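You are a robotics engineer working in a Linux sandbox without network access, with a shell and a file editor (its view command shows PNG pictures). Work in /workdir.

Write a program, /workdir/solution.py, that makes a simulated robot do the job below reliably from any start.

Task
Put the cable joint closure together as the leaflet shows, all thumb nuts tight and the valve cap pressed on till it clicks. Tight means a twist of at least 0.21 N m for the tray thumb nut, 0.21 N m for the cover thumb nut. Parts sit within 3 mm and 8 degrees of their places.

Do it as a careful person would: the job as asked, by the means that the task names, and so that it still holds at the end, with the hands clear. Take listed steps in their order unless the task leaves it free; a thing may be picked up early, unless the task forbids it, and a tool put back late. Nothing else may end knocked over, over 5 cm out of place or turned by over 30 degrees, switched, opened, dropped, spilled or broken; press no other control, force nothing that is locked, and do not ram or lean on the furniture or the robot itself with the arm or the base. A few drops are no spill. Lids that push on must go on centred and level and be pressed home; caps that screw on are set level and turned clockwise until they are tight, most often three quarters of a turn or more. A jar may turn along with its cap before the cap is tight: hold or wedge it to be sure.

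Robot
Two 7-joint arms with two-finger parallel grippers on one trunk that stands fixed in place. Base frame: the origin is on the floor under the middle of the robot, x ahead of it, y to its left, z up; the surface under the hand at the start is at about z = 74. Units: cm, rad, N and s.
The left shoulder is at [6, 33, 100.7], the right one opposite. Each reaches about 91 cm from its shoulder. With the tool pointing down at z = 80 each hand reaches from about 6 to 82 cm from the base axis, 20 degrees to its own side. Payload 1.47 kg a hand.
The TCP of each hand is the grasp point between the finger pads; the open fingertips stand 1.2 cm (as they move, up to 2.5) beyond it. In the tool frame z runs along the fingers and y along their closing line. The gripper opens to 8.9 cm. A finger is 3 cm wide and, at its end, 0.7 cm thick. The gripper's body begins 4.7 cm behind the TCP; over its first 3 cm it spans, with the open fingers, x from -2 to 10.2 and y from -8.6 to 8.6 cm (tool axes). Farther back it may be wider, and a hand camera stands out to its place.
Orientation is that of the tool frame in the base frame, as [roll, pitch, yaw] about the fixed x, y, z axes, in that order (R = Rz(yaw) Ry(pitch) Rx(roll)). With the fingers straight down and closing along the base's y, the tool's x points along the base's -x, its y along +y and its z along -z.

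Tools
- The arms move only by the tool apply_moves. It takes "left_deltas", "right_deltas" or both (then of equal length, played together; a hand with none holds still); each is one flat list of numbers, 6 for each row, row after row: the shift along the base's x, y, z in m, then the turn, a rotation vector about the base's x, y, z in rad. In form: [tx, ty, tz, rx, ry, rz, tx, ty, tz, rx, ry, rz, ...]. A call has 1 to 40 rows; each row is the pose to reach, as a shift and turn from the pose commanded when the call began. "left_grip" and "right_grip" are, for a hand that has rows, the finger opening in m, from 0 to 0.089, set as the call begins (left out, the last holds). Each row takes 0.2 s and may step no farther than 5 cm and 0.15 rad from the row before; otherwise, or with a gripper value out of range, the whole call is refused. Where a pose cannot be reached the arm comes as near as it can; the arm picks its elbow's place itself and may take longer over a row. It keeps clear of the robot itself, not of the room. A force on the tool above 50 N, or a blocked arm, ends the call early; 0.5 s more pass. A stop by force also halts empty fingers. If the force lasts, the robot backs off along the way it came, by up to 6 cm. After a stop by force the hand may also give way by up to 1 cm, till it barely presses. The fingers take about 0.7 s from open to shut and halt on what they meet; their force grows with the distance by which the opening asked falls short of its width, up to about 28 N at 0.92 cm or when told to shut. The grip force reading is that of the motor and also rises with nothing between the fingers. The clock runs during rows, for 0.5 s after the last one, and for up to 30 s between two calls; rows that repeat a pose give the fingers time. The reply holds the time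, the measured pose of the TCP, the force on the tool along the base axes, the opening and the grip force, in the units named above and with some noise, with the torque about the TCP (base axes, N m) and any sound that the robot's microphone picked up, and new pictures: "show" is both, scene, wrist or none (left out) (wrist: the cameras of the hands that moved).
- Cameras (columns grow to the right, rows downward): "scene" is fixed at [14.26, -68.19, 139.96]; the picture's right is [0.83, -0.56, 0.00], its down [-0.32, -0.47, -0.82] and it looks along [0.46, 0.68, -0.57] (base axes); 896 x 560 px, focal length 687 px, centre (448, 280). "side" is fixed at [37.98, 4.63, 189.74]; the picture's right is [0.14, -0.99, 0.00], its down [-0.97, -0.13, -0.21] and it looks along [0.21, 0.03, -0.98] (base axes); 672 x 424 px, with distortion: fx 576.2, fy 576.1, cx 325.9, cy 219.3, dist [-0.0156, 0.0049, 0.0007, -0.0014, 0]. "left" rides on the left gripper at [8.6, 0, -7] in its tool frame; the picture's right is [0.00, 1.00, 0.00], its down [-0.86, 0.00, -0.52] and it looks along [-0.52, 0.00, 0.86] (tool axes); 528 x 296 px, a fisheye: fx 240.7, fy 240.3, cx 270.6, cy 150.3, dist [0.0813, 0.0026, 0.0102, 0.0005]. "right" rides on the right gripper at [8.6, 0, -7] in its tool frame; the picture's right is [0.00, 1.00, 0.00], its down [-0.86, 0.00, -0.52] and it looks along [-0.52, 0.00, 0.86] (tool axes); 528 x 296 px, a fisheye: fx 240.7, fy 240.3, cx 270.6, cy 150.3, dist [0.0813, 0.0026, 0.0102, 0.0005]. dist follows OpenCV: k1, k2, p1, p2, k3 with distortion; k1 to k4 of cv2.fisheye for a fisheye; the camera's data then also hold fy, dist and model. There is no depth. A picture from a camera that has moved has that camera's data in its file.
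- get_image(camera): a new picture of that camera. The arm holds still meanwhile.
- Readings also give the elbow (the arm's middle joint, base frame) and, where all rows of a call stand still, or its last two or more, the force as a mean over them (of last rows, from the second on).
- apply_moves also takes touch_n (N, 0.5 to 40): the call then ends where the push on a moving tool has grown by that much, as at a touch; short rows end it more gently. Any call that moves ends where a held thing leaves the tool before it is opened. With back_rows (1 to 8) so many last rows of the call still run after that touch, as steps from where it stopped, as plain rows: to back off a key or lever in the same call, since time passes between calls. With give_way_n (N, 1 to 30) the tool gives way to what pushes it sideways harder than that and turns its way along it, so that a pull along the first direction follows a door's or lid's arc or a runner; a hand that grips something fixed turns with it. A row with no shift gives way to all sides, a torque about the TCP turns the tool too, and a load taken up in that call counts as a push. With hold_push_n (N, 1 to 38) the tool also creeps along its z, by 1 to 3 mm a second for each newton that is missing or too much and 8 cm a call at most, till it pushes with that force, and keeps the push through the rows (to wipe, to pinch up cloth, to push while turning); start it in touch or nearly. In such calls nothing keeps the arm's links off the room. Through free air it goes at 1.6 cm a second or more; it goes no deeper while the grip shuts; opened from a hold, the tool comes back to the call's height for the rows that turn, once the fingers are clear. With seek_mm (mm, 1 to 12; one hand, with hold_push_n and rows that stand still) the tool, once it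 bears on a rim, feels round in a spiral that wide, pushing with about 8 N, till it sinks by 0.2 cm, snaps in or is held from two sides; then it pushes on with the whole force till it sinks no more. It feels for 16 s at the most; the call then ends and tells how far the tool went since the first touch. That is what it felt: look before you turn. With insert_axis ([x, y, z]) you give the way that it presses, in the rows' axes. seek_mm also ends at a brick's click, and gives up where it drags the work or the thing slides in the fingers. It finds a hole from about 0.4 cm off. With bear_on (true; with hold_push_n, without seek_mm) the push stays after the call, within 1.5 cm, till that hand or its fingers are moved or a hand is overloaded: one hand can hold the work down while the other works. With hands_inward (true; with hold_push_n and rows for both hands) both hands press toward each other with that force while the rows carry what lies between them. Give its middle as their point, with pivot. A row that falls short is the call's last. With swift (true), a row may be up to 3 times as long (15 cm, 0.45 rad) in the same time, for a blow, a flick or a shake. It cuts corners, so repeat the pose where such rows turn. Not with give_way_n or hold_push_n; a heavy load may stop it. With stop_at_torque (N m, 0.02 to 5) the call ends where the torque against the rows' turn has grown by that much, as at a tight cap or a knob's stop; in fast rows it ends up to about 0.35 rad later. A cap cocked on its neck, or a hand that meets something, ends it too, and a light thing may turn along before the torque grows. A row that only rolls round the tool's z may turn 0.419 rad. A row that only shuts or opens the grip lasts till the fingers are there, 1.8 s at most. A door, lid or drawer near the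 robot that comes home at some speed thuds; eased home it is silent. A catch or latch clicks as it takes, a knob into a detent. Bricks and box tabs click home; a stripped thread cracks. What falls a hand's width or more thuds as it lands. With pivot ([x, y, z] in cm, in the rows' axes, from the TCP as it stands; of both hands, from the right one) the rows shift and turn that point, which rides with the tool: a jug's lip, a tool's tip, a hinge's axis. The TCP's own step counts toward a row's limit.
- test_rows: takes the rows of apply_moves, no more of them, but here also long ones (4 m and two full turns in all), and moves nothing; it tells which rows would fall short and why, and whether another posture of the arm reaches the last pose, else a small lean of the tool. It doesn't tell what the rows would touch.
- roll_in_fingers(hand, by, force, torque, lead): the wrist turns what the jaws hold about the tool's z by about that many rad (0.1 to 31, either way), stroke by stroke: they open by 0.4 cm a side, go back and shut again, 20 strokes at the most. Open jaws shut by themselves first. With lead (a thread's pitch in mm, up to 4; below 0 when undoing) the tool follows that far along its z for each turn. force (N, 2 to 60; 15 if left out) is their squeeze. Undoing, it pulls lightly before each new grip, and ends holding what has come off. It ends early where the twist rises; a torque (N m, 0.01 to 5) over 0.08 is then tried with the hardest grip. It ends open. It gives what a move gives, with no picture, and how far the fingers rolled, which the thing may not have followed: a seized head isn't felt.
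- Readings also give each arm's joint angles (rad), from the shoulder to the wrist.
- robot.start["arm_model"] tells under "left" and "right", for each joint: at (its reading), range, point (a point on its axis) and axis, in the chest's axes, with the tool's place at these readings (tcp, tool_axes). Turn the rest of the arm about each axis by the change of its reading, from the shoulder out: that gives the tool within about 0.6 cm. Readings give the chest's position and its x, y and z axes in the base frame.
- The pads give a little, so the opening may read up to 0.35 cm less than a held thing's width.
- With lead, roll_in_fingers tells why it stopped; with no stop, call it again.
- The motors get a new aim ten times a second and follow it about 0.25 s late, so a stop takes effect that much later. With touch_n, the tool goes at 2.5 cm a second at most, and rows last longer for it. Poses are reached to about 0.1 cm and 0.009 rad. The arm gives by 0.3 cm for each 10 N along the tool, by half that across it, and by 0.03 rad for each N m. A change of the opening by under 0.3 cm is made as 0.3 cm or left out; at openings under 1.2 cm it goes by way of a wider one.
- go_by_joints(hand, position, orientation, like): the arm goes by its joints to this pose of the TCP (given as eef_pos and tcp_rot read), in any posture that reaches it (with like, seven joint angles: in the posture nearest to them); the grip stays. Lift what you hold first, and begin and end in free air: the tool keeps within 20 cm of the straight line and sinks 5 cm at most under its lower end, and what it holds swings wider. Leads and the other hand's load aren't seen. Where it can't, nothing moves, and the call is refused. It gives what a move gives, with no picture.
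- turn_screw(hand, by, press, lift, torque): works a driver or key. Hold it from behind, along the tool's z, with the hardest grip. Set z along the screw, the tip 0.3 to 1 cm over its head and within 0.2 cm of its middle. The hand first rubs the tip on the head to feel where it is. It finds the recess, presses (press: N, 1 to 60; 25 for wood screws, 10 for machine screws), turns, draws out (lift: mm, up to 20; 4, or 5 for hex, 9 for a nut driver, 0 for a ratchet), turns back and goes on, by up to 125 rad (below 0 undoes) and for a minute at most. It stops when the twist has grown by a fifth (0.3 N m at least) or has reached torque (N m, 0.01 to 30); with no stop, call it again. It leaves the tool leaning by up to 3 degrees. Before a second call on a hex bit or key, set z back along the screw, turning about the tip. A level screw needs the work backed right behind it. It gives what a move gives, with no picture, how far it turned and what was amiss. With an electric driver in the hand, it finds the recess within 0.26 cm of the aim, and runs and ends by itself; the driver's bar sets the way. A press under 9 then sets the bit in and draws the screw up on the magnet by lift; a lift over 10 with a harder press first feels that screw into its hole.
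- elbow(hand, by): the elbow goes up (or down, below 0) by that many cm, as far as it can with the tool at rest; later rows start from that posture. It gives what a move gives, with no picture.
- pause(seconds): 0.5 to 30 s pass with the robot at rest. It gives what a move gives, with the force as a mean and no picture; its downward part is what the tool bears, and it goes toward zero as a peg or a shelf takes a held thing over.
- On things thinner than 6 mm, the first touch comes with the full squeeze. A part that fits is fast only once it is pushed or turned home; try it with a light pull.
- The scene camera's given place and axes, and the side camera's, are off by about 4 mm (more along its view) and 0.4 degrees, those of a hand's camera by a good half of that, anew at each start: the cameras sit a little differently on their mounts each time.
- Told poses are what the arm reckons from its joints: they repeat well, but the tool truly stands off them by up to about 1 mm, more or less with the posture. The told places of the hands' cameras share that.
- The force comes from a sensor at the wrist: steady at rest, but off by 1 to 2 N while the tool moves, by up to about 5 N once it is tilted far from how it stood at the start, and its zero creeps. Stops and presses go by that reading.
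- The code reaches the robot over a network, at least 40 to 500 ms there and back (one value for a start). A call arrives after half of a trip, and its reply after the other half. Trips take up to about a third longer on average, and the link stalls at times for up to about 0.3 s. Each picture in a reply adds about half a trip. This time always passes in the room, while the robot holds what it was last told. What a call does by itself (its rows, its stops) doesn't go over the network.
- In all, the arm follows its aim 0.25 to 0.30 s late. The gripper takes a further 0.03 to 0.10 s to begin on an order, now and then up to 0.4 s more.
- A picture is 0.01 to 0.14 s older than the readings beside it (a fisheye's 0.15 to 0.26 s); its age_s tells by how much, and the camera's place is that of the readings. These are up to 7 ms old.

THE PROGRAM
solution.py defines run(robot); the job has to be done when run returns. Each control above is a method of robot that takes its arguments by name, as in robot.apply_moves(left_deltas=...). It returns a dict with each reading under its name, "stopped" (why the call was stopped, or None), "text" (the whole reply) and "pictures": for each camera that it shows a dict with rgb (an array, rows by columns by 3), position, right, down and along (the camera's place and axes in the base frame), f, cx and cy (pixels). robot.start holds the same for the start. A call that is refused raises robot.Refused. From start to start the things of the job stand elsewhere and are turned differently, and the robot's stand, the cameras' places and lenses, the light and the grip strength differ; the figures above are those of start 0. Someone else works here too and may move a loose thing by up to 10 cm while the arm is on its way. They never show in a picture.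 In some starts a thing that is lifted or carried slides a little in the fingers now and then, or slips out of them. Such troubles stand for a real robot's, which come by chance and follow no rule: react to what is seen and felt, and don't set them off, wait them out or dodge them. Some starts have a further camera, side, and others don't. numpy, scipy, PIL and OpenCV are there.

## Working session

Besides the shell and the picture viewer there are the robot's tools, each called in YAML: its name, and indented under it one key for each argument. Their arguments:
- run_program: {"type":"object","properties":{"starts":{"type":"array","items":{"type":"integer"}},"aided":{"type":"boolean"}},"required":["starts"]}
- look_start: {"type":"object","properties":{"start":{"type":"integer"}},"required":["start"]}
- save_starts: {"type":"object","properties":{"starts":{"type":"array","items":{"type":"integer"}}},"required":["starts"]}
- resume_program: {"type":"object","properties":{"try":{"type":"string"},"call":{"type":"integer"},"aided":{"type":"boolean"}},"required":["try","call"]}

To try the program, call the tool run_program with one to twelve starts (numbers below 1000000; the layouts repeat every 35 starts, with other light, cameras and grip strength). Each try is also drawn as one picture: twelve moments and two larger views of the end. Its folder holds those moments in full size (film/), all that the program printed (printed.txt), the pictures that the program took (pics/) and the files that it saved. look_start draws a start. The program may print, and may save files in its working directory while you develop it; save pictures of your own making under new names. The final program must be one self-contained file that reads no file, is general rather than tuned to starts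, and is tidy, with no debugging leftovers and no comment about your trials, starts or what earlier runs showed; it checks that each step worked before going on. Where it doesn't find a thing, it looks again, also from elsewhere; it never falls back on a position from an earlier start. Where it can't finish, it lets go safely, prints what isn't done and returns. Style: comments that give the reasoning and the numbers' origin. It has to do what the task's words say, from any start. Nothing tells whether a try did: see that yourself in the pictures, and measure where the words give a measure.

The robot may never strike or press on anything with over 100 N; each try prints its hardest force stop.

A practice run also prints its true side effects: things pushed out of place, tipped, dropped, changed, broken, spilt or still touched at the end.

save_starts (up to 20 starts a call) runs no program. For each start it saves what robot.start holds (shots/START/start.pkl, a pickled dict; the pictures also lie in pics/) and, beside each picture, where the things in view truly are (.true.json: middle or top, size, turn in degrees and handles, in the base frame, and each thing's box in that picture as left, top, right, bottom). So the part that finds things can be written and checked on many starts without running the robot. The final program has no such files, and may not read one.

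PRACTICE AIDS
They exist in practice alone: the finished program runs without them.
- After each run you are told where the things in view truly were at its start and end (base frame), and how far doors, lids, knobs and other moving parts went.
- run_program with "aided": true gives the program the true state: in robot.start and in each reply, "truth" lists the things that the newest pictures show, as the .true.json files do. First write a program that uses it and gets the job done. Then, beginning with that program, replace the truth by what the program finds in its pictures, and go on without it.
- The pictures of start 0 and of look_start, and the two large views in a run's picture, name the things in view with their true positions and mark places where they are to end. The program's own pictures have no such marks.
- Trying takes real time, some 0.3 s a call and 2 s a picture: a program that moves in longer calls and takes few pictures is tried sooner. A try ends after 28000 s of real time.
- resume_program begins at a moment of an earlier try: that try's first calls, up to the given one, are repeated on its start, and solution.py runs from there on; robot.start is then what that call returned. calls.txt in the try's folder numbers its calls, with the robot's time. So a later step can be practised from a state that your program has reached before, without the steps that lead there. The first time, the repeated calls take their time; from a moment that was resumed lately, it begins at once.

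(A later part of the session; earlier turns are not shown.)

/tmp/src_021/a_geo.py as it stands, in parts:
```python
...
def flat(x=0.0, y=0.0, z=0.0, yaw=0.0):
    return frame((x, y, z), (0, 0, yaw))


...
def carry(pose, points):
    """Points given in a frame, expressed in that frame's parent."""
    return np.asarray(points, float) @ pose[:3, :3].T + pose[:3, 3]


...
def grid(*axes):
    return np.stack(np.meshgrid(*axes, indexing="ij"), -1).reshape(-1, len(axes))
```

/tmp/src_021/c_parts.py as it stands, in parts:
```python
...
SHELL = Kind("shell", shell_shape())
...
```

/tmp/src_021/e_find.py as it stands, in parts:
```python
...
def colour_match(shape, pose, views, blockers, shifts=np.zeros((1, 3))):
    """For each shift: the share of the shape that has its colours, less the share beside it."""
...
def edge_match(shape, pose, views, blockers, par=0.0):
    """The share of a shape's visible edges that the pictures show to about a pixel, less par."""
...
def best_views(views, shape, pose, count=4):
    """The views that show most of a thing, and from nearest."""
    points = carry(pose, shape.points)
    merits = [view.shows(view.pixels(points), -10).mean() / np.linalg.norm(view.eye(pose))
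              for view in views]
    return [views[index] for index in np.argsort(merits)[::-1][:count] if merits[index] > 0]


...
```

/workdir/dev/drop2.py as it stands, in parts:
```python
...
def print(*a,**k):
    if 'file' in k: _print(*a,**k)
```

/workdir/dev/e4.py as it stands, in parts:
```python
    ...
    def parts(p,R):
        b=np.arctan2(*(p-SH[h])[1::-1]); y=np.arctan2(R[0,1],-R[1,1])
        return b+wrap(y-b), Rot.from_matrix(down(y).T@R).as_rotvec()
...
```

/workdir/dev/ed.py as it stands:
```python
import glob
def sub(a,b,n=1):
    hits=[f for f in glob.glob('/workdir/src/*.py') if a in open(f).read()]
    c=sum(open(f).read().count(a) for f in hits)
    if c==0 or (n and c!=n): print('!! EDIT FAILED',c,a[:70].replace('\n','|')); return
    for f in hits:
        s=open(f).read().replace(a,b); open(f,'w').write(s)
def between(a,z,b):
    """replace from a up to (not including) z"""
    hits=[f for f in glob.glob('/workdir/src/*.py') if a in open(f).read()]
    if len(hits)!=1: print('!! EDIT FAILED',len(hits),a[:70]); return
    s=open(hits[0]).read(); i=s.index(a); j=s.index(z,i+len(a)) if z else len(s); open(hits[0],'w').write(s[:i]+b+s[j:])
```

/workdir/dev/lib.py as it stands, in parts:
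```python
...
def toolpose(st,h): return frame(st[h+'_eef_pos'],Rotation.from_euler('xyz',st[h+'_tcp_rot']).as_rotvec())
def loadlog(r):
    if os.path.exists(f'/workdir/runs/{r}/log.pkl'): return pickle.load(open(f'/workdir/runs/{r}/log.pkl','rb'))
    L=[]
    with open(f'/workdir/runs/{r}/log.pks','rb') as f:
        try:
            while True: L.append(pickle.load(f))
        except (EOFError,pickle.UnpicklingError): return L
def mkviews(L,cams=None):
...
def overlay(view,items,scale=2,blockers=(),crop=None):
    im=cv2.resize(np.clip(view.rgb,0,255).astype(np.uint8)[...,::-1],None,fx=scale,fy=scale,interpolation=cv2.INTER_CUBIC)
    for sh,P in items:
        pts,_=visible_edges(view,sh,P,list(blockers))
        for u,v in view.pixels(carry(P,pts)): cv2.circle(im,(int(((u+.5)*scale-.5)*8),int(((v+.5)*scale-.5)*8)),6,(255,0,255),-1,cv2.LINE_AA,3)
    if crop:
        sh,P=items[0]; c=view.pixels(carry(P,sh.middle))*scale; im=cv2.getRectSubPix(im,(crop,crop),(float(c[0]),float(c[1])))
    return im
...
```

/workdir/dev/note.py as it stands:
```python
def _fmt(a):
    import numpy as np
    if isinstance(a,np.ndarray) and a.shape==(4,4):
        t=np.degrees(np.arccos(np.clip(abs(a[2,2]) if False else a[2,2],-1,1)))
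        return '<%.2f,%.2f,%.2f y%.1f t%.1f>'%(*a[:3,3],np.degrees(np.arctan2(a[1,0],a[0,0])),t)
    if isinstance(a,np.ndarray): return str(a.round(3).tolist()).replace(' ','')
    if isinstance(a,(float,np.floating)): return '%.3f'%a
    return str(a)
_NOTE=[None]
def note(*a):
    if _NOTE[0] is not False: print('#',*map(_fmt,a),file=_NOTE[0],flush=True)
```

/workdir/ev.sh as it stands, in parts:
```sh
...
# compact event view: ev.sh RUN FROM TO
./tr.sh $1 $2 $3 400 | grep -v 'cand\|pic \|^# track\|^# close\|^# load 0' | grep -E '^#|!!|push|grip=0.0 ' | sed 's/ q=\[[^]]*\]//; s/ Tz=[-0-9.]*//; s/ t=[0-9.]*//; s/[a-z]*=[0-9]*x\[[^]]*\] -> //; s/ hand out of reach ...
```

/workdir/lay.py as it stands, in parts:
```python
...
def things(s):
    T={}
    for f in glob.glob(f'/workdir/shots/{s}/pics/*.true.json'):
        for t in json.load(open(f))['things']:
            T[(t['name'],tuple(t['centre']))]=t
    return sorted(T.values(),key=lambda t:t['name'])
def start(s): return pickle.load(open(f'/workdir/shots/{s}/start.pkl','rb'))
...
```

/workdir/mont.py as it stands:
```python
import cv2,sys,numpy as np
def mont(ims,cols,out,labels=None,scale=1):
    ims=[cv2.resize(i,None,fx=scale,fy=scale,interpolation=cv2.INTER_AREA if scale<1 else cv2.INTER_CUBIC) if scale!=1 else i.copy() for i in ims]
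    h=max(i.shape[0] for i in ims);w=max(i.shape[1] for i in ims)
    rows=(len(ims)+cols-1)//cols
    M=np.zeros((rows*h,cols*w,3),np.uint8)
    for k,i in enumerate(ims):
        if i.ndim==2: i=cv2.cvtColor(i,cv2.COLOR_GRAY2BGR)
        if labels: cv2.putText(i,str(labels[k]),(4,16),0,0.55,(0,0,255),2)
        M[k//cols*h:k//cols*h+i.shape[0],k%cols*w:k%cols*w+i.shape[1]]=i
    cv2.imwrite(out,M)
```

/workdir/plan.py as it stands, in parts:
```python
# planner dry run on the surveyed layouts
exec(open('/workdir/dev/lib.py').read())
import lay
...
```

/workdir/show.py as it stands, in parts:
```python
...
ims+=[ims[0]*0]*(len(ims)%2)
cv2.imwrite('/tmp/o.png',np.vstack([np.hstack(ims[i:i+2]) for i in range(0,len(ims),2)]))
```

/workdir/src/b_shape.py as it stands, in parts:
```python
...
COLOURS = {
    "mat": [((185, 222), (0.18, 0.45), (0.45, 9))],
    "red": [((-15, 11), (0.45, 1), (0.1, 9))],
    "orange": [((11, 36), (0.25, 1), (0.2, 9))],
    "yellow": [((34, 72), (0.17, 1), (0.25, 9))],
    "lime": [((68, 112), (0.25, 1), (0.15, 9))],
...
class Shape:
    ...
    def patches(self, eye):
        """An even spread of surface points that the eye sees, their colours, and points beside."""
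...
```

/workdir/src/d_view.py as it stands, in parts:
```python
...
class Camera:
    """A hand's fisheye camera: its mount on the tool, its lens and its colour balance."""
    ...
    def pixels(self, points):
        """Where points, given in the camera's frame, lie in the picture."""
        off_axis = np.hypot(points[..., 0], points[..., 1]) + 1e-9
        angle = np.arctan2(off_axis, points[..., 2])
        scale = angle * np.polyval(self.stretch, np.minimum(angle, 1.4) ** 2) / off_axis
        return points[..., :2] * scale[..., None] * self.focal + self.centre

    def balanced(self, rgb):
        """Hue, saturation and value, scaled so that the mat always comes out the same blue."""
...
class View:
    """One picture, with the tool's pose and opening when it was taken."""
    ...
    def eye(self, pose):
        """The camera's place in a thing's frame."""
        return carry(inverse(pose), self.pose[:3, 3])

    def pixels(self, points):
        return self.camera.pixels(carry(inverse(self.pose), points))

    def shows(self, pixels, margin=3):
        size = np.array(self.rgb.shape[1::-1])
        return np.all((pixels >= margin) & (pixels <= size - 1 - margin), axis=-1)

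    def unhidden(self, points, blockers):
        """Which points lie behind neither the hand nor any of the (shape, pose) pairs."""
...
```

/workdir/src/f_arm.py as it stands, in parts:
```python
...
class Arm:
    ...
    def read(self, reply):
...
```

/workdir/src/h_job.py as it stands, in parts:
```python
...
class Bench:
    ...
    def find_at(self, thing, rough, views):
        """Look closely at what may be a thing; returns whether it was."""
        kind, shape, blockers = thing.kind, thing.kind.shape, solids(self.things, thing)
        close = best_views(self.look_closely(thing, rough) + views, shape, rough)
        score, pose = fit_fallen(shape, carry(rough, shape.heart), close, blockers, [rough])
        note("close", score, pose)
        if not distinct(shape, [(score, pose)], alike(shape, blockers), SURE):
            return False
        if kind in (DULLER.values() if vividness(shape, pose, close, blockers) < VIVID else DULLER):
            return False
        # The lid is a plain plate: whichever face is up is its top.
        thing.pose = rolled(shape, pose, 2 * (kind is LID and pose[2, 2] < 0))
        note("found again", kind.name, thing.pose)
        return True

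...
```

```bash
cd /workdir; for r in runs/026_*; do echo "== $r"; cat $r/printed.txt | tail -2 | cut -c1-200; grep -E "SETBACK|SHOVE|found again" $r/trace.txt | grep -v "slipped out\|DROP" | sed 's/# //; s/SETBACK //; s/found again /@/; s/ tray//; s/\.[0-9][0-9]*//g; s/RESULT //' | tr '\n' ';' | cut -c1-1700; echo; done
```

```text
== runs/026_start385
ok cartridge;ok earth link;@blue <55,9,78 y82 t141>;SHOVE 13 left <61,9,77 y-105 t180> [-5,1,0] <53,10,77 y87 t90>;@blue <55,10,77 y90 t102>;@blue <55,9,77 y90 t89>;@blue <40,10,75 y-135 t161>;@blue <36,-5,76 y150 t90>;@blue <36,-5,74 y-148 t0>;ok blue;@orange <60,7,78 y-95 t6>;orange no hand can get at it;@orange <60,7,77 y85 t123>;@orange <35,-4,74 y25 t0>;ok orange;@green <59,7,78 y80 t70>;@green <34,-3,74 y169 t0>;ok green;@brown <62,9,77 y85 t36>;@brown <46,-13,74 y28 t0>;ok brown;@tray lid <83,-27,75 y-0 t3>;@tray lid <60,12,80 y84 t9>;tray lid the left hand bumped into something;tray lid the fingers did not close on it;@tray lid <61,12,77 y86 t68>;tray lid the fingers did not close on it;@tray lid <61,12,77 y86 t67>;@tray lid <38,-3,74 y-25 t0>;ok lid;FAILED thumb nut it is nowhere to be seen;

== runs/026_start386
ok cartridge;ok earth link;@blue <53,-4,77 y-88 t89>;@blue <31,21,74 y-114 t0>;ok blue;@orange <59,-11,79 y-87 t48>;@orange <52,-40,74 y-151 t0>;ok orange;@green <57,-7,79 y-76 t90>;@green <54,-39,74 y151 t0>;ok green;@brown <49,-7,80 y88 t8>;ok brown;@tray lid <58,-7,80 y87 t10>;ok lid;FAILED thumb nut it is nowhere to be seen;

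== runs/026_start387
ok cartridge;ok earth link;@blue <54,-7,77 y-94 t60>;blue the fingers did not close on it;@blue <54,-7,77 y-94 t60>;@blue <35,18,74 y-71 t0>;ok blue;@orange <58,-7,78 y-88 t40>;SHOVE 8 right <52,-8,79 y6 t180> [4,0,0] <60,-7,78 y-90 t90>;@orange <59,-7,77 y-94 t90>;@orange <58,-40,74 y179 t0>;ok orange;@green <52,-6,79 y83 t138>;@green <52,-6,79 y81 t139>;@green <30,8,76 y-16 t17>;ok green;@brown <51,-7,77 y-94 t74>;@brown <50,-31,75 y-150 t180>;@brown <51,-32,81 y28 t90>;@brown <51,-31,74 y-150 t0>;ok brown;@tray lid <59,-3,77 y-93 t89>;@tray lid <58,-25,75 y128 t11>;ok lid;@tray thumb nut <61,-5,79 y-123 t2>;ok thumb nut;

== runs/026_start388
ok cartridge;ok earth link;@blue <53,5,77 y-89 t133>;SHOVE 12 left <57,8,78 y-88 t180> [-3,-0,0] <52,5,77 y-90 t90>;@blue <52,5,77 y-89 t103>;@blue <30,8,74 y26 t0>;ok blue;@orange <59,1,79 y-93 t14>;orange it has slid in the fingers;ok orange;@green <51,3,77 y-89 t90>;@green <29,8,75 y30 t180>;@green <29,8,75 y150 t180>;green the fingers did not close on it;@green <29,8,75 y150 t180>;@green <33,1,75 y119 t174>;@green <33,1,75 y-60 t174>;@green <29,8,81 y-105 t90>;green the fingers did not close on it;@green <29,8,81 y-100 t90>;green the fingers did not close on it;FAILED green too many;

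== runs/026_start390
ok cartridge;ok earth link;@blue <38,4,74 y-74 t0>;@blue <50,9,80 y-90 t9>;blue it does not seem to be home;@blue <56,14,75 y-91 t0>;ok blue;@orange <59,13,79 y88 t139>;SHOVE 9 left <55,12,79 y-1 t180> [3,-0,0] <61,13,79 y88 t90>;@orange <60,13,77 y-91 t89>;@orange <34,0,74 y147 t0>;ok orange;@green <53,5,78 y94 t89>;@green <34,-0,74 y65 t0>;ok green;@brown <53,8,79 y-87 t0>;brown the fingers did not close on it;@brown <53,7,79 y92 t0>;ok brown;@tray lid <62,11,78 y88 t52>;@tray lid <46,-13,74 y41 t0>;ok lid;FAILED thumb nut it is nowhere to be seen;

== runs/026_start391
ok cartridge;ok earth link;@blue <53,6,77 y-89 t84>;@blue <42,-26,74 y-150 t0>;blue it does not seem to be home;@blue <56,0,80 y90 t6>;ok blue;@orange <58,0,79 y88 t27>;SHOVE 22 left <58,9,78 y-91 t180> [-0,-12,0] <58,-6,83 y88 t90>;@orange <58,-4,81 y89 t59>;@orange <42,-26,74 y-92 t0>;ok orange;@green <53,3,77 y-89 t61>;@green <43,-26,74 y-154 t0>;ok green;@brown <46,0,74 y76 t0>;@brown <34,-7,75 y-119 t180>;FAILED brown it is nowhere to be seen;

== runs/026_start392

== runs/026_start393
ok cartridge;ok earth link;@blue <54,10,77 y-89 t90>;@blue <36,-18,74 y-150 t0>;ok blue;@orange <63,7,80 y82 t8>;ok orange;@green <60,12,77 y-91 t89>;@green <40,-21,74 y33 t0>;ok green;@brown <57,3,80 y92 t6>;ok brown;@tray lid <59,7,79 y-91 t28>;@tray lid <42,-18,74 y-158 t0>;ok lid;@tray thumb nut <60,22,76 y161 t178>;tray thumb nut no hand can get at it;@tray thumb nut <60,22,76 y142 t179>;tray thumb nut no hand can get at it;@tray thumb nut <60,22,76 y125 t179>;tray thumb nut no hand can get at it;@tray thumb nut <60,22,76 y129 t179>;tray thumb nut no hand can get at it;@tray thumb nut <60,22,76 y130 t179>;tray thumb nut no hand can get at it;@tray thumb nut <60,22,76 y150 t178>;tray thumb nut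 no hand can get at it;@tray thumb nut <60,21,76 y42 t179>;tray thumb nut no hand can get at it;@tray thumb nut <60,22,76 y134 t179>;tray thumb nut no hand can get at it;FAILED thumb nut too many;
```

```bash
cd /workdir && grep -v "pic " runs/026_start392/trace.txt | cut -c1-200 | sed 's/ q=\[[^]]*\]//; s/ Tz=[-0-9.]*//; s/[a-z]*=[0-9]*x\[[^]]*\] -> //' | grep '^#' | head -50
```

```text
# search shell
#    cand dark 0.273 <54.25,-12.14,74.00 y-88.2 t0.0> 3.000
#    cand dark 0.261 <53.68,-12.27,74.00 y-90.4 t0.0> 3.000
#    cand dark 0.253 <53.65,25.90,74.00 y-22.0 t0.0> 3.000
#    cand dark 0.222 <109.39,-5.22,74.00 y-21.6 t0.0> 3.000
#    cand dark 0.211 <56.69,27.91,74.00 y-44.0 t0.0> 3.000
# search shell
#    cand dark 0.273 <101.54,-2.69,74.00 y-36.3 t0.0> 3.000
#    cand dark 0.237 <53.33,-11.90,74.00 y-90.4 t0.0> 3.000
#    cand dark 0.222 <54.21,26.79,74.00 y-20.7 t0.0> 3.000
#    cand dark 0.211 <55.94,-18.16,74.00 y-79.4 t0.0> 3.000
#    cand dark 0.207 <54.37,26.55,74.00 y-11.2 t0.0> 3.000
# search shell
#    cand dark 0.366 <54.71,-12.60,74.00 y-86.0 t0.0> 3.000
#    cand dark 0.324 <54.57,-11.86,74.00 y-86.1 t0.0> 3.000
#    cand dark 0.320 <108.33,-10.59,74.00 y-48.4 t0.0> 3.000
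#    cand dark 0.237 <53.97,26.66,74.00 y-20.7 t0.0> 3.000
#    cand dark 0.216 <52.17,27.05,74.00 y-23.0 t0.0> 3.000
# END 125.300 160.389
```

View /workdir/runs/026_start392/film.png

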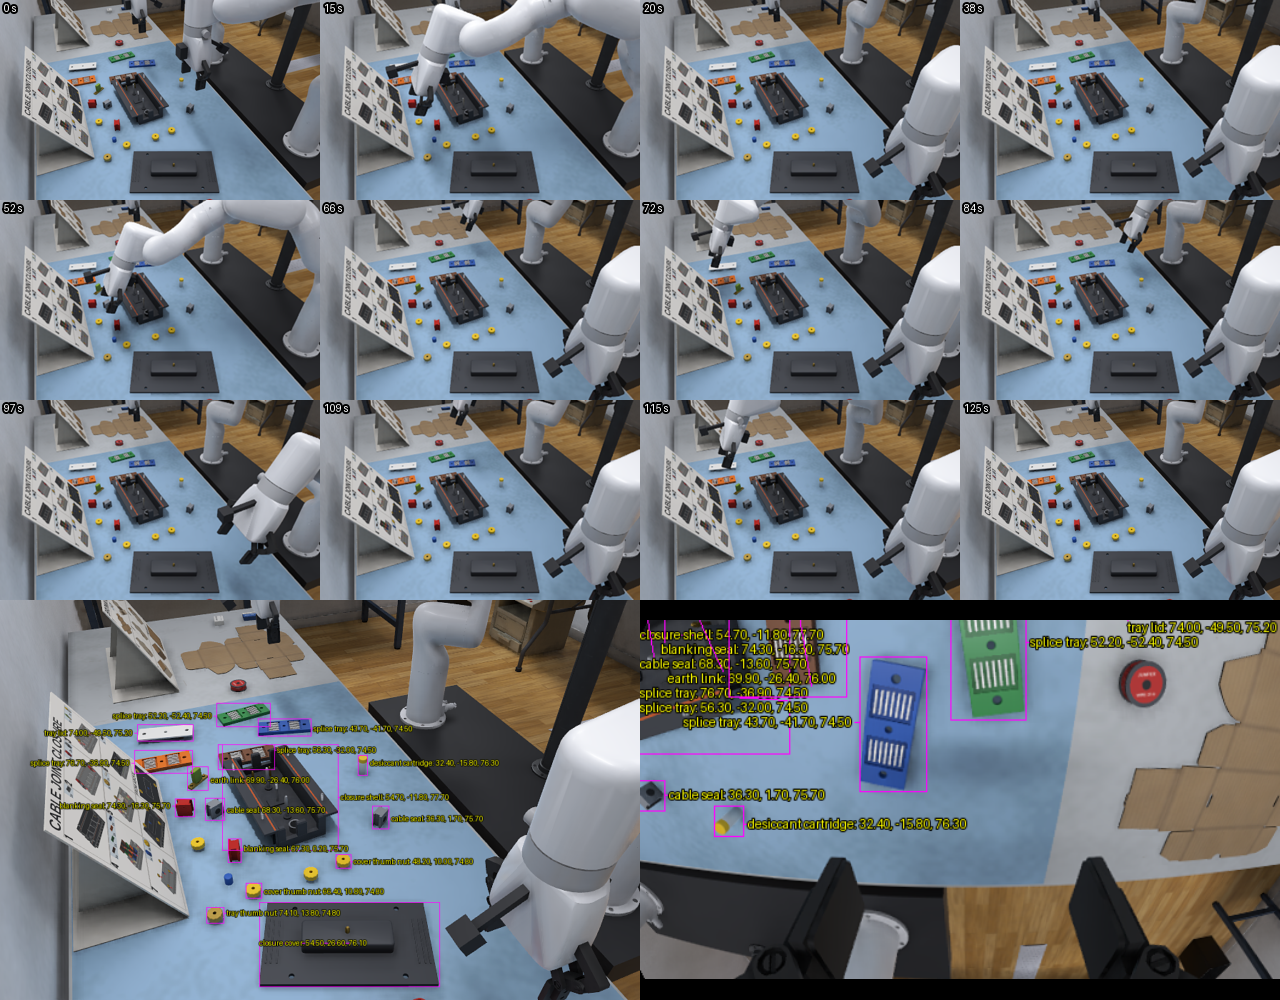

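```bash
cd /workdir && sed -n 1,150p src/e_find.py; for r in runs/02[1256]_*; do grep -A1 -m1 "search shell" $r/trace.txt | grep cand | awk '{printf "%s ", $4}'; done; cat > /tmp/t1.py <<'EOF'
exec(open('/workdir/dev/lib.py').read())
V=mkviews(loadlog('026_start392')); P=flat(54.73,-11.85,74,np.radians(-85))
B=best_views(V[:10],SHELL.shape,P,4)
for v in B: print(V.index(v), v.camera.mat, edge_match(SHELL.shape,P,[v],[]), colour_match(SHELL.shape,P,[v],[],np.zeros((1,3))))
d=list(COLOURS).index('dark')
cv2.imwrite('/tmp/o.png',np.vstack([np.hstack([overlay(v,[(SHELL.shape,P)],1),cv2.cvtColor(v.masks[d].astype(np.uint8)*255,cv2.COLOR_GRAY2BGR)]) for v in B]))
EOF
python3 /tmp/t1.py
```

```text
# ------------------------------------------------------------------------------------------------
# Finding and measuring things
# ------------------------------------------------------------------------------------------------

# How far a fit may shift and turn a pose (x, y, z and about x, y, z), as standard deviations.
ON_BENCH = np.array([1, 1, 0, 0, 0, 0.3])
NEAR_BENCH = np.array([1, 1, 0.1, 0.004, 0.004, 0.3])   # told poses are true to about 1 mm
ANYHOW = np.array([1, 1, 1, 0.3, 0.3, 0.3])
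# Qualities (see below): a thing in plain view gets 0.65 to 0.9, chance likenesses up to 0.55.
SEEN = 0.45     # enough where the thing is expected
SURE = 0.56     # needed where it may be anywhere and any way up


def fit_edges(shape, views, blockers, model, freedom, reaches):
    """Robust least squares between a shape's edges and those in the views.

    model(values, view) gives the shape's pose and a function from its points to pixels.  The
    search for edges narrows from round to round (reaches, in pixels).  Returns the values.
    """
    scaled, free = np.zeros(len(freedom)), np.flatnonzero(freedom)
    for reach in reaches:
        rows = []
        for view in views:
            pose, project = model(scaled * freedom, view)
            points, normals = visible_edges(view, shape, pose, blockers)
            if not len(points):
                continue
            pixels = project(points)
            varied = np.array([model((scaled + step) * freedom, view)[1](points)
                               for step in np.eye(len(freedom))[free] * 1e-3])
            slopes = ((varied - pixels) * normals).sum(2).T / 1e-3
            rows.append((slopes, *nearest_edges(view, pixels, normals, reach)))
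        if not rows:
            break
        slopes, offsets, clearness = (np.concatenate(column) for column in zip(*rows))
        step = np.zeros(len(free))
        for width in reach * np.array([1, 0.5, 0.3, 0.3]):
            weighted = slopes.T * clearness / (1 + ((slopes @ step - offsets) / width) ** 2) ** 2
            step = np.linalg.solve(weighted @ slopes + np.eye(len(free)),
                                   weighted @ offsets - scaled[free])
        scaled[free] += step
    return scaled * freedom


def refine(shape, pose, views, blockers, freedom, reaches=(5, 3, 2, 1.5), axes=np.eye(3)):
    """The pose near this one whose edges fit best; the freedom is along and about the axes."""
    middle = frame(shape.middle)

    def model(values, view):
        moved = nudged(pose @ middle, axes @ values[:3], axes @ values[3:]) @ inverse(middle)
        return moved, lambda points: view.pixels(carry(moved, points))

    return model(fit_edges(shape, views, blockers, model, freedom, reaches), None)[0]


def calibrate(camera, shape, pose, views):
    """Correct a camera's mount and lens until its views of one thing on the bench agree."""
    def model(values, view):
        moved = nudged(pose, values[:3], values[3:6])
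        local = inverse(view.pose @ frame(values[6:9], values[9:12])) @ moved

        def project(points):
            pixels = camera.pixels(carry(local, points))
            return pixels + values[12:14] + (pixels - camera.centre) * values[14]
        return view.pose @ local, project

    # The task puts the mount's error at 2 to 3 mm and 0.25 degrees; the lens is a pixel or so off.
    freedom = np.r_[ON_BENCH, [0.2] * 3, [0.004] * 3, 1.0, 1.0, 0.003]
    values = fit_edges(shape, views, [], model, freedom, (7, 5, 3, 2, 1.5, 1.5))
    camera.mount = camera.mount @ frame(values[6:9], values[9:12])
    camera.centre, camera.focal = camera.centre + values[12:14], camera.focal * (1 + values[14])
    return nudged(pose, values[:3], values[3:6])


def colour_match(shape, pose, views, blockers, shifts=np.zeros((1, 3))):
    """For each shift: the share of the shape that has its colours, less the share beside it."""
    counts = np.zeros((2, 2, len(shifts)))
    for view in views:
        surface, colours, beside = shape.patches(view.eye(pose))
        points = carry(pose, np.vstack([surface, beside]))
        colours = np.r_[colours, np.full(len(beside), list(COLOURS).index(shape.colour))]
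        free = view.unhidden(points, blockers)
        inside = (np.arange(len(points)) < len(surface))[free]
        found = np.array(view.coloured(points[free] + shifts[:, None], colours[free]))
        counts += found[..., inside].sum(-1), found[..., ~inside].sum(-1)
    # The 10 keeps a thing that barely shows from scoring well.
    shares = counts[:, 1] / (counts[:, 0] + 10)
    return shares[0] - 0.7 * shares[1]


def edge_match(shape, pose, views, blockers, par=0.0):
    """The share of a shape's visible edges that the pictures show to about a pixel, less par."""
    agreeing, count = 0.0, 10
    for view in views:
        points, normals = visible_edges(view, shape, pose, blockers)
        if len(points):
            offsets, clearness = nearest_edges(view, view.pixels(carry(pose, points)), normals, 3)
            agreeing += (np.sqrt(clearness) * np.exp(-0.5 * offsets ** 2) - par).sum()
            count += len(points)
    return agreeing / count


def quality(shape, pose, views, blockers):
    """From 0 to 1: how well both colours and edges bear a pose out."""
    colour = max(colour_match(shape, pose, views, blockers)[0], 0)
    return np.sqrt(colour * edge_match(shape, pose, views, blockers))


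def footing(shape, pose, blockers):
    """How far a thing is above the bench, and how far from other things."""
    return underside(shape, pose) - TABLE, clearance(carry(pose, shape.points), blockers)


def credibility(shape, pose, views, blockers):
    """The quality of a fallen thing's pose, less fines if it would be sunk in or afloat."""
    above, room = footing(shape, pose, blockers)
    # Only edges are measured, and a plate may rest on something between them.
    faults = np.array([-above, -room, min(above, room - 0.05 * shape.radius)])
    return quality(shape, pose, views, blockers) - np.clip(0.3 * (faults - 0.15), 0, 0.12).sum()


def vividness(shape, pose, views, blockers):
    """The saturation of a thing's colour; the upper quartile leaves out glare and blurred rims."""
    found = []
    for view in views:
        surface, colours, _ = shape.patches(view.eye(pose))
        points = carry(pose, surface)
        points = points[view.coloured(points, colours)[1] & view.unhidden(points, blockers)]
        columns, rows = np.rint(view.pixels(points)).astype(int).T
        found.extend(view.hsv[rows, columns, 1])
    return np.percentile(found, 75)


def best_views(views, shape, pose, count=4):
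    """The views that show most of a thing, and from nearest."""
    points = carry(pose, shape.points)
    merits = [view.shows(view.pixels(points), -10).mean() / np.linalg.norm(view.eye(pose))
              for view in views]
    return [views[index] for index in np.argsort(merits)[::-1][:count] if merits[index] > 0]


def colour_share(points, colour, views, blockers):
    """For each point: how many of the views that can see it show this colour there."""
    votes, voters = np.zeros(len(points)), np.full(len(points), 0.5)
    for view in views:
        shown, coloured = view.coloured(points, list(COLOURS).index(colour))
        shown[shown] = view.unhidden(points[shown], blockers)
        votes, voters = votes + (shown & coloured), voters + shown
    return votes / voters

0.638 0.798 0.739 0.729 0.655 0.738 0.721 0.729 0.711 0.728 0.639 0.782 0.725 0.716 0.706 0.755 0.693 0.768 0.701 0.788 0.709 0.692 0.693 0.772 0.819 0.699 0.705 0.617 0.759 0.717 0.273 0.753 9 [140. 172. 195.] 0.48142748189145057 [-0.026]
0 [140. 172. 195.] 0.6517061262012059 [-0.123]
5 [126.662 155.553 183.733] 0.6950656197167284 [0.777]
6 [140. 172. 195.] 0.37528120383895835 [-0.069]
```

View /tmp/o.png

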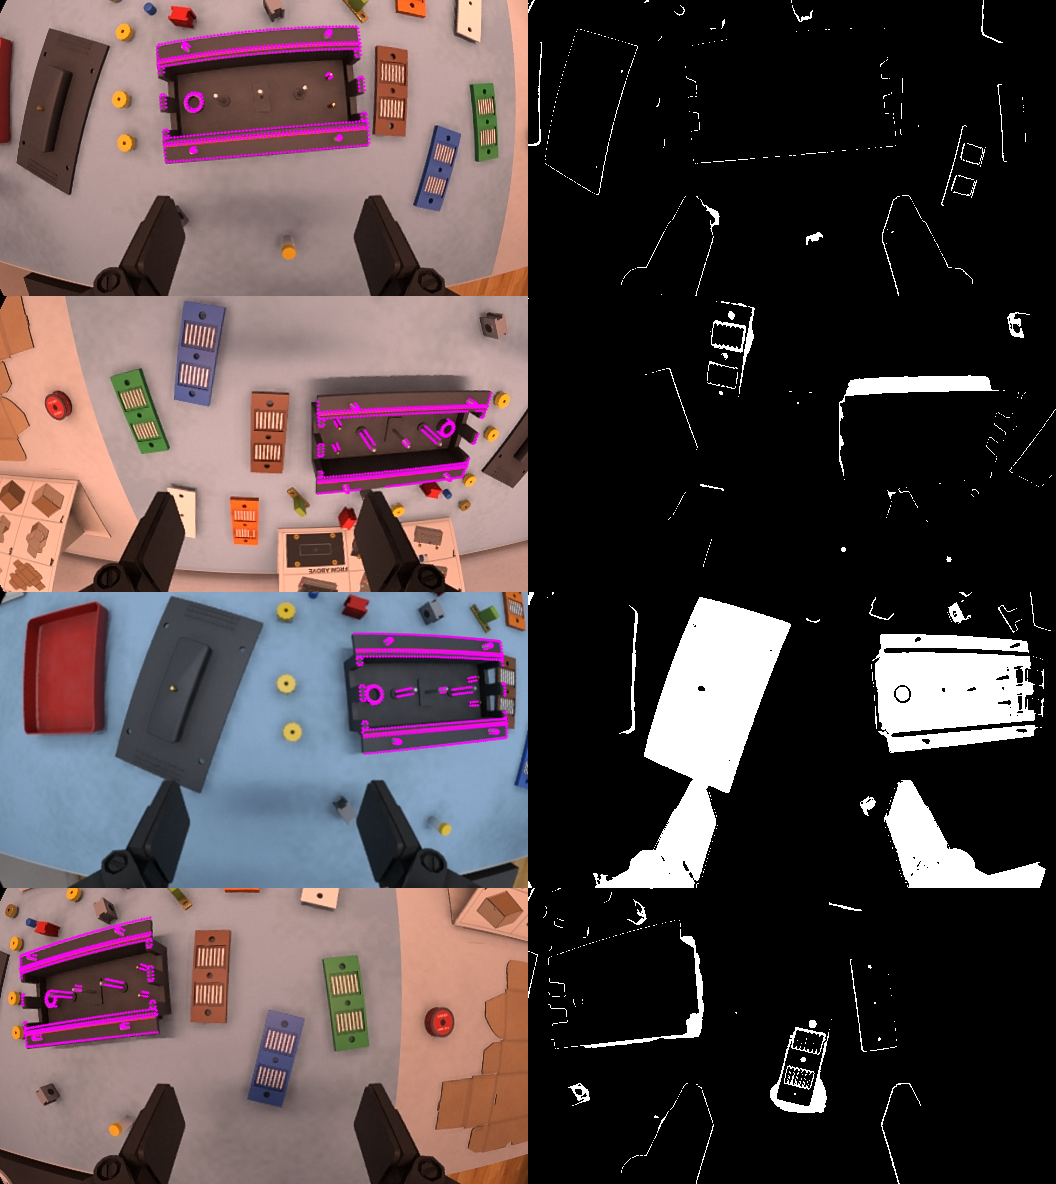

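save_starts:
  starts: [392,400,401,402,403,404,405,406,407,408,409,410,411,412,413,414,415,416,417,418]

```text
shots/392: start.pkl, pics/000_scene.true.json, pics/000_right.true.json, pics/000_left.true.json, pics/000_side.true.json
shots/400: start.pkl, pics/000_scene.true.json, pics/000_right.true.json, pics/000_left.true.json, pics/000_side.true.json
shots/401: start.pkl, pics/000_scene.true.json, pics/000_right.true.json, pics/000_left.true.json, pics/000_side.true.json
shots/402: start.pkl, pics/000_scene.true.json, pics/000_right.true.json, pics/000_left.true.json, pics/000_side.true.json
shots/403: start.pkl, pics/000_scene.true.json, pics/000_right.true.json, pics/000_left.true.json, pics/000_side.true.json
shots/404: start.pkl, pics/000_scene.true.json, pics/000_right.true.json, pics/000_left.true.json, pics/000_side.true.json
shots/405: start.pkl, pics/000_scene.true.json, pics/000_right.true.json, pics/000_left.true.json, pics/000_side.true.json
shots/406: start.pkl, pics/000_scene.true.json, pics/000_right.true.json, pics/000_left.true.json, pics/000_side.true.json
shots/407: start.pkl, pics/000_scene.true.json, pics/000_right.true.json, pics/000_left.true.json, pics/000_side.true.json
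shots/408: start.pkl, pics/000_scene.true.json, pics/000_right.true.json, pics/000_left.true.json, pics/000_side.true.json
shots/409: start.pkl, pics/000_scene.true.json, pics/000_right.true.json, pics/000_left.true.json, pics/000_side.true.json
shots/410: start.pkl, pics/000_scene.true.json, pics/000_right.true.json, pics/000_left.true.json, pics/000_side.true.json
shots/411: start.pkl, pics/000_scene.true.json, pics/000_right.true.json, pics/000_left.true.json, pics/000_side.true.json
shots/412: start.pkl, pics/000_scene.true.json, pics/000_right.true.json, pics/000_left.true.json, pics/000_side.true.json
shots/413: start.pkl, pics/000_scene.true.json, pics/000_right.true.json, pics/000_left.true.json, pics/000_side.true.json
shots/414: start.pkl, pics/000_scene.true.json, pics/000_right.true.json, pics/000_left.true.json, pics/000_side.true.json
shots/415: start.pkl, pics/000_scene.true.json, pics/000_right.true.json, pics/000_left.true.json, pics/000_side.true.json
shots/416: start.pkl, pics/000_scene.true.json, pics/000_right.true.json, pics/000_left.true.json, pics/000_side.true.json
shots/417: start.pkl, pics/000_scene.true.json, pics/000_right.true.json, pics/000_left.true.json, pics/000_side.true.json
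shots/418: start.pkl, pics/000_scene.true.json, pics/000_right.true.json, pics/000_left.true.json, pics/000_side.true.json
```

```bash
cd /workdir; ls shots | wc -l; ls shots | sort -n | tr '\n' ' '; du -sh shots; df -h /workdir | tail -1; cat lay.py | head -20
```

```text
60
0 1 2 3 4 5 6 7 8 9 10 11 12 13 14 15 16 17 18 19 20 21 22 23 24 25 26 27 28 29 30 31 32 33 34 35 36 37 38 39 392 400 401 402 403 404 405 406 407 408 409 410 411 412 413 414 415 416 417 418 284M	shots
/dev/vda        252G   13G   70G  15% /
import json,glob,pickle,numpy as np
def things(s):
    T={}
    for f in glob.glob(f'/workdir/shots/{s}/pics/*.true.json'):
        for t in json.load(open(f))['things']:
            T[(t['name'],tuple(t['centre']))]=t
    return sorted(T.values(),key=lambda t:t['name'])
def start(s): return pickle.load(open(f'/workdir/shots/{s}/start.pkl','rb'))
if __name__=='__main__':
  for s in range(40):
    d=start(s)
    T=things(s)
    sh=[t for t in T if t['name']=='closure shell'][0]
    cv=[t for t in T if t['name']=='closure cover'][0]
    print(s,len(T),list(d['pictures']),d['left_eef_pos'],d['right_eef_pos'],d['pictures']['scene']['position'],sh['centre'],sh['yaw'],sh['size'],cv['centre'],cv['yaw'])
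```

```bash
cd /workdir && cat > dev/cast.py <<'EOF'
exec(open('/workdir/dev/lib.py').read())
import re
S={}
for d in sorted(glob.glob('/workdir/runs/*/log.pks')):
    n=int(re.findall(r'start(\d+)',d)[0])
    if int(d.split('/')[3][:3]) in (23,24,25): continue
    with open(d,'rb') as f:
        for _ in range(4):
            try: e=pickle.load(f)
            except Exception: break
            if e['call']==0 and e['cam'] in('left','right'): S[n,e['cam']]=(e['pic'],e['state'])
for d in glob.glob('/workdir/shots/*/start.pkl'):
    s=pickle.load(open(d,'rb'))
    for h in('left','right'): S[int(d.split('/')[3]),h]=(s['pictures'][h],{k:v for k,v in s.items() if k!='pictures'})
pickle.dump(S,open('/tmp/startpics.pkl','wb'))
rows=[]
for (n,h),(p,st) in S.items():
    T=toolpose(st,h); c=Camera(p,T); v=View(p['rgb'],c,T,8.9)
    pts=grid(np.arange(28,76,1.),np.arange(-38,45,1.),[74]); px=np.rint(v.pixels(pts)).astype(int); ok=v.shows(px)&v.unhidden(pts,[])
    m=np.median(v.rgb[px[ok,1],px[ok,0]],0); g=v.rgb[...,1]
    noise=np.median(abs(g-cv2.blur(g,(3,3)))[v.masks[0]]) if v.masks[0].any() else 0
    sharp=np.percentile(np.hypot(*np.gradient(g)),99.5)/m[1]
    rows.append((n,h,m[0]/m[1],m[2]/m[1],m[1],noise,sharp,abs(m/c.mat-1).max(),ok.sum(),st[h+'_eef_pos']))
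print(len(rows))
for k,name in((2,'R/G'),(3,'B/G'),(4,'G'),(5,'noise'),(6,'sharp'),(7,'dev'),(8,'n')):
    r=sorted(rows,key=lambda x:x[k]); print(name,' '.join('%d%s:%.2f'%(x[0],x[1][0],x[k]) for x in r[:6]+[r[len(r)//2]]+r[-6:]))
print(np.array([r[9] for r in rows]).min(0),np.array([r[9] for r in rows]).max(0))
EOF
python3 dev/cast.py
```

```text
348
R/G 214l:0.70 415l:0.72 175r:0.73 357r:0.75 190l:0.76 415r:0.76 33r:0.84 38l:0.94 411l:0.94 3l:1.00 14l:1.02 13l:1.05 392r:1.21
B/G 3l:0.94 14l:0.96 392r:0.97 13l:0.98 38l:1.01 411r:1.03 206r:1.12 415l:1.23 219r:1.23 181r:1.23 175r:1.23 181l:1.24 308r:1.49
G 14l:94.00 3l:109.00 401l:115.00 219r:117.00 190r:118.00 209l:120.00 109r:157.00 387r:204.00 0r:205.00 400l:206.00 300l:209.00 300r:211.00 330r:212.00
noise 392r:0.00 2r:0.44 2l:0.44 175r:0.44 181r:0.44 184r:0.44 189l:0.78 295l:1.44 303r:1.44 310l:1.44 356r:1.44 23r:1.44 411l:13.00
sharp 184l:0.25 352l:0.28 256r:0.28 180r:0.28 196r:0.28 22l:0.28 418l:0.39 289l:0.57 372r:0.58 351r:0.58 204r:0.59 16r:0.59 14l:0.85
dev 300r:0.01 201l:0.01 20l:0.01 288l:0.01 400l:0.01 20r:0.01 303r:0.07 23l:0.26 38l:0.26 392r:0.28 13l:0.42 3l:0.47 14l:0.56
n 411r:1922.00 414r:2047.00 7r:2114.00 14l:2140.00 357r:2170.00 372r:2204.00 211l:3468.00 216l:3850.00 225l:3866.00 181l:3867.00 180l:3873.00 356l:3883.00 288l:3886.00
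[ 32.38 -63.13  99.84] [ 57.41  57.17 110.89]
```

```bash
cd /workdir && cat > /tmp/t2.py <<'EOF'
exec(open('/workdir/dev/lib.py').read())
S=pickle.load(open('/tmp/startpics.pkl','rb'))
ims=[]
for a in sys.argv[1:]:
    im=S[int(a[:-1]),{'l':'left','r':'right'}[a[-1]]][0]['rgb'][...,::-1].copy(); im=cv2.resize(im,None,fx=.7,fy=.7,interpolation=cv2.INTER_AREA); cv2.putText(im,a,(4,16),0,.6,(0,0,255),2); ims.append(im)
cv2.imwrite('/tmp/o.png',np.vstack([np.hstack(ims[i:i+3]) for i in range(0,len(ims),3)]))
EOF
python3 /tmp/t2.py 308r 411l 411r 14l 3l 401l 214l 392r 330r
```

```text
(no output)
```

View /tmp/o.png

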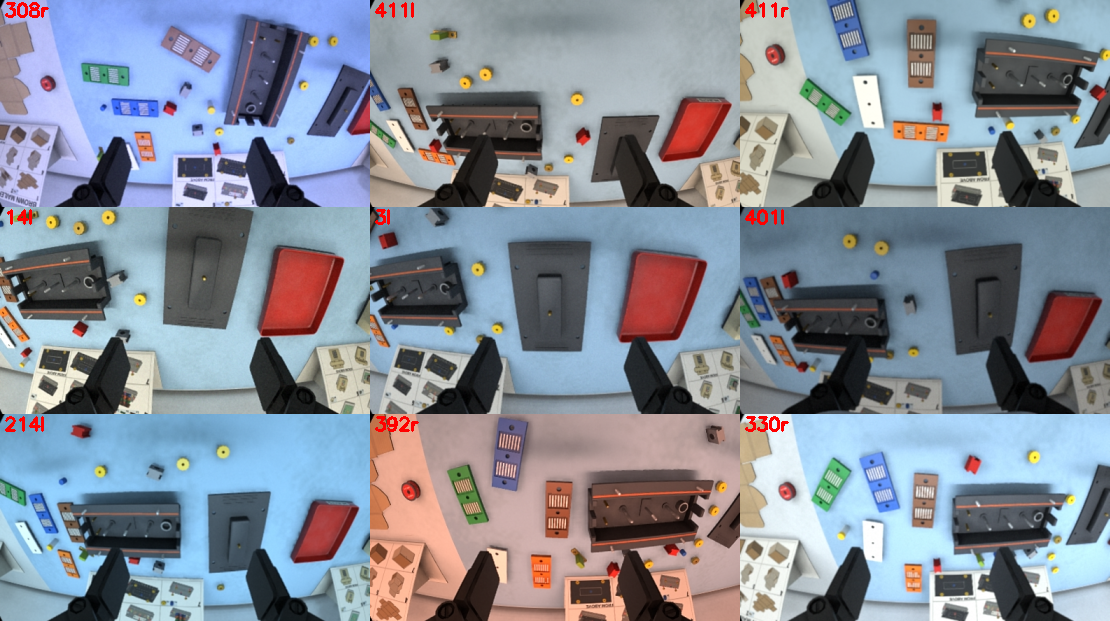

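```bash
cd /workdir && cp -r src /tmp/src_026 && cat > /tmp/ed8.py <<'EOF'
exec(open('/workdir/dev/ed.py').read())
between('''        self.mat = np.array([140.0, 172.0, 195.0])''','''    def pixels(self, points):
        """Where''','''        # Under any colour cast the mat is the bluest thing in view, but for a few small parts.
        colours = np.float32(picture["rgb"]).reshape(-1, 3)
        bluest = np.argsort(-colours[:, 2] / (colours[:, 0] + 10))[:len(colours) // 4]
        self.first_mat = self.mat = np.median(colours[bluest], axis=0)

''')
between('''    def balanced(self, rgb):''','''class View:''','''    def balanced(self, rgb):
        """Hue, saturation and value, scaled so that the mat always comes out the same blue."""
        def scaled(mat):
            return cv2.cvtColor(np.float32(rgb / mat * (0.72, 0.88, 1.0)), cv2.COLOR_RGB2HSV)

        # The exposure changes from picture to picture, so the mat is measured wherever it shows.
        is_mat = cv2.inRange(scaled(self.first_mat), (179, 0.12, 0.55), (235, 0.5, 9)) > 0
        if is_mat.mean() > 0.1:
            self.mat = np.median(rgb[is_mat], axis=0)
        hsv = scaled(self.mat)
        hsv[..., 0] = (hsv[..., 0] + 30) % 360 - 30
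        return hsv


''')
EOF
python3 /tmp/ed8.py; cat > /tmp/t3.py <<'EOF'
exec(open('/workdir/dev/lib.py').read())
S=pickle.load(open('/tmp/startpics.pkl','rb')); import lay
def old(rgb):
    hue, saturation, value = cv2.split(cv2.cvtColor(rgb / 255, cv2.COLOR_RGB2HSV))
    mat = (abs(hue - 207) < 28) & (abs(saturation - 0.31) < 0.19) & (value > 0.42)
    return np.median(rgb[mat], axis=0) if mat.mean()>0.1 else np.array([140.,172,195])
SH={n:[t for t in lay.things(n) if t['name']=='closure shell'][0] for n in range(35)}
rows=[]
for (n,h),(p,st) in S.items():
    T=toolpose(st,h); c=Camera(p,T); v=View(p['rgb'],c,T,8.9); o=old(cv2.GaussianBlur(v.rgb,(0,0),.6)); r=c.mat/o; f=c.first_mat/c.mat
    P=flat(*SH[n%35]['centre'][:2],74,np.radians(SH[n%35]['yaw'])); s,col,_=SHELL.shape.patches(v.eye(P)); pts=carry(P,s); px=np.rint(v.pixels(pts)).astype(int); ok=v.shows(px)&v.unhidden(pts,[])
    d=np.median(v.hsv[px[ok,1],px[ok,0]],0) if ok.sum()>20 else [0,0.08,0.3]
    rows.append((n,h,r[1],r[0]/r[2],f[1],f[0]/f[2],v.masks[0].mean(),d[1],d[2]))
for k,name in enumerate(['new/old G','new/old R/B','first G','first R/B','mat share','shell sat','shell val'],2):
    r=sorted(rows,key=lambda x:x[k]); print(name,' '.join('%d%s:%.2f'%(x[0],x[1][0],x[k]) for x in r[:5]+[r[len(r)//2]]+r[-5:]))
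print([np.round(r[2:],2) for r in rows if (r[0],r[1][0]) in((392,'r'),(308,'r'),(411,'l'))])
EOF
python3 /tmp/t3.py
```

```text
new/old G 392r:0.93 308r:0.95 219r:0.98 175r:0.98 18r:0.99 10l:1.00 1r:1.01 357r:1.01 180r:1.01 143r:1.02 310l:1.07
new/old R/B 357r:0.89 308r:0.91 415r:0.95 198r:0.96 175r:0.96 205l:1.00 14l:1.01 188r:1.01 310l:1.02 411l:1.28 392r:1.67
first G 410r:0.91 410l:0.92 25r:0.92 142r:0.93 192r:0.93 15r:1.00 303l:1.05 202r:1.05 5r:1.05 5l:1.06 355l:1.06
first R/B 192r:0.96 410r:0.97 226r:0.97 142r:0.97 311r:0.97 388r:0.99 103l:1.00 357r:1.00 6r:1.00 386l:1.00 2r:1.00
mat share 208r:0.24 308r:0.29 357r:0.30 192r:0.36 411r:0.39 297l:0.51 201l:0.61 406l:0.62 221l:0.62 306l:0.63 411l:0.63
shell sat 392r:0.05 384l:0.06 194r:0.07 215r:0.07 411l:0.07 28l:0.10 18l:0.18 208r:0.18 193r:0.19 208l:0.20 357r:0.20
shell val 208r:0.26 208l:0.27 23l:0.31 198l:0.32 405l:0.32 194l:0.37 312r:0.42 2r:0.42 192r:0.42 17r:0.42 308r:0.45
[array([0.95, 0.91, 0.97, 0.98, 0.29, 0.12, 0.45]), array([0.93, 1.67, 0.98, 0.99, 0.46, 0.05, 0.37]), array([1.  , 1.28, 1.04, 0.99, 0.63, 0.07, 0.36])]
```

save_starts:
  starts: [420,421,422,423,424,425,426,427,428,429,430,431,432,433,434,435,436,437,438,439]

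```text
shots/420: start.pkl, pics/000_scene.true.json, pics/000_right.true.json, pics/000_left.true.json, pics/000_side.true.json
shots/421: start.pkl, pics/000_scene.true.json, pics/000_right.true.json, pics/000_left.true.json, pics/000_side.true.json
shots/422: start.pkl, pics/000_scene.true.json, pics/000_right.true.json, pics/000_left.true.json, pics/000_side.true.json
shots/423: start.pkl, pics/000_scene.true.json, pics/000_right.true.json, pics/000_left.true.json, pics/000_side.true.json
shots/424: start.pkl, pics/000_scene.true.json, pics/000_right.true.json, pics/000_left.true.json, pics/000_side.true.json
shots/425: start.pkl, pics/000_scene.true.json, pics/000_right.true.json, pics/000_left.true.json, pics/000_side.true.json
shots/426: start.pkl, pics/000_scene.true.json, pics/000_right.true.json, pics/000_left.true.json, pics/000_side.true.json
shots/427: start.pkl, pics/000_scene.true.json, pics/000_right.true.json, pics/000_left.true.json, pics/000_side.true.json
shots/428: start.pkl, pics/000_scene.true.json, pics/000_right.true.json, pics/000_left.true.json, pics/000_side.true.json
shots/429: start.pkl, pics/000_scene.true.json, pics/000_right.true.json, pics/000_left.true.json, pics/000_side.true.json
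shots/430: start.pkl, pics/000_scene.true.json, pics/000_right.true.json, pics/000_left.true.json, pics/000_side.true.json
shots/431: start.pkl, pics/000_scene.true.json, pics/000_right.true.json, pics/000_left.true.json, pics/000_side.true.json
shots/432: start.pkl, pics/000_scene.true.json, pics/000_right.true.json, pics/000_left.true.json, pics/000_side.true.json
shots/433: start.pkl, pics/000_scene.true.json, pics/000_right.true.json, pics/000_left.true.json, pics/000_side.true.json
shots/434: start.pkl, pics/000_scene.true.json, pics/000_right.true.json, pics/000_left.true.json, pics/000_side.true.json
shots/435: start.pkl, pics/000_scene.true.json, pics/000_right.true.json, pics/000_left.true.json, pics/000_side.true.json
shots/436: start.pkl, pics/000_scene.true.json, pics/000_right.true.json, pics/000_left.true.json, pics/000_side.true.json
shots/437: start.pkl, pics/000_scene.true.json, pics/000_right.true.json, pics/000_left.true.json, pics/000_side.true.json
shots/438: start.pkl, pics/000_scene.true.json, pics/000_right.true.json, pics/000_left.true.json, pics/000_side.true.json
shots/439: start.pkl, pics/000_scene.true.json, pics/000_right.true.json, pics/000_left.true.json, pics/000_side.true.json
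```

save_starts:
  starts: [440,441,442,443,444,445,446,447,448,449,450,451,452,453,454,455,456,457,458,459]

```text
shots/440: start.pkl, pics/000_scene.true.json, pics/000_right.true.json, pics/000_left.true.json, pics/000_side.true.json
shots/441: start.pkl, pics/000_scene.true.json, pics/000_right.true.json, pics/000_left.true.json, pics/000_side.true.json
shots/442: start.pkl, pics/000_scene.true.json, pics/000_right.true.json, pics/000_left.true.json, pics/000_side.true.json
shots/443: start.pkl, pics/000_scene.true.json, pics/000_right.true.json, pics/000_left.true.json, pics/000_side.true.json
shots/444: start.pkl, pics/000_scene.true.json, pics/000_right.true.json, pics/000_left.true.json, pics/000_side.true.json
shots/445: start.pkl, pics/000_scene.true.json, pics/000_right.true.json, pics/000_left.true.json, pics/000_side.true.json
shots/446: start.pkl, pics/000_scene.true.json, pics/000_right.true.json, pics/000_left.true.json, pics/000_side.true.json
shots/447: start.pkl, pics/000_scene.true.json, pics/000_right.true.json, pics/000_left.true.json, pics/000_side.true.json
shots/448: start.pkl, pics/000_scene.true.json, pics/000_right.true.json, pics/000_left.true.json, pics/000_side.true.json
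shots/449: start.pkl, pics/000_scene.true.json, pics/000_right.true.json, pics/000_left.true.json, pics/000_side.true.json
shots/450: start.pkl, pics/000_scene.true.json, pics/000_right.true.json, pics/000_left.true.json, pics/000_side.true.json
shots/451: start.pkl, pics/000_scene.true.json, pics/000_right.true.json, pics/000_left.true.json, pics/000_side.true.json
shots/452: start.pkl, pics/000_scene.true.json, pics/000_right.true.json, pics/000_left.true.json, pics/000_side.true.json
shots/453: start.pkl, pics/000_scene.true.json, pics/000_right.true.json, pics/000_left.true.json, pics/000_side.true.json
shots/454: start.pkl, pics/000_scene.true.json, pics/000_right.true.json, pics/000_left.true.json, pics/000_side.true.json
shots/455: start.pkl, pics/000_scene.true.json, pics/000_right.true.json, pics/000_left.true.json, pics/000_side.true.json
shots/456: start.pkl, pics/000_scene.true.json, pics/000_right.true.json, pics/000_left.true.json, pics/000_side.true.json
shots/457: start.pkl, pics/000_scene.true.json, pics/000_right.true.json, pics/000_left.true.json, pics/000_side.true.json
shots/458: start.pkl, pics/000_scene.true.json, pics/000_right.true.json, pics/000_left.true.json, pics/000_side.true.json
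shots/459: start.pkl, pics/000_scene.true.json, pics/000_right.true.json, pics/000_left.true.json, pics/000_side.true.json
```

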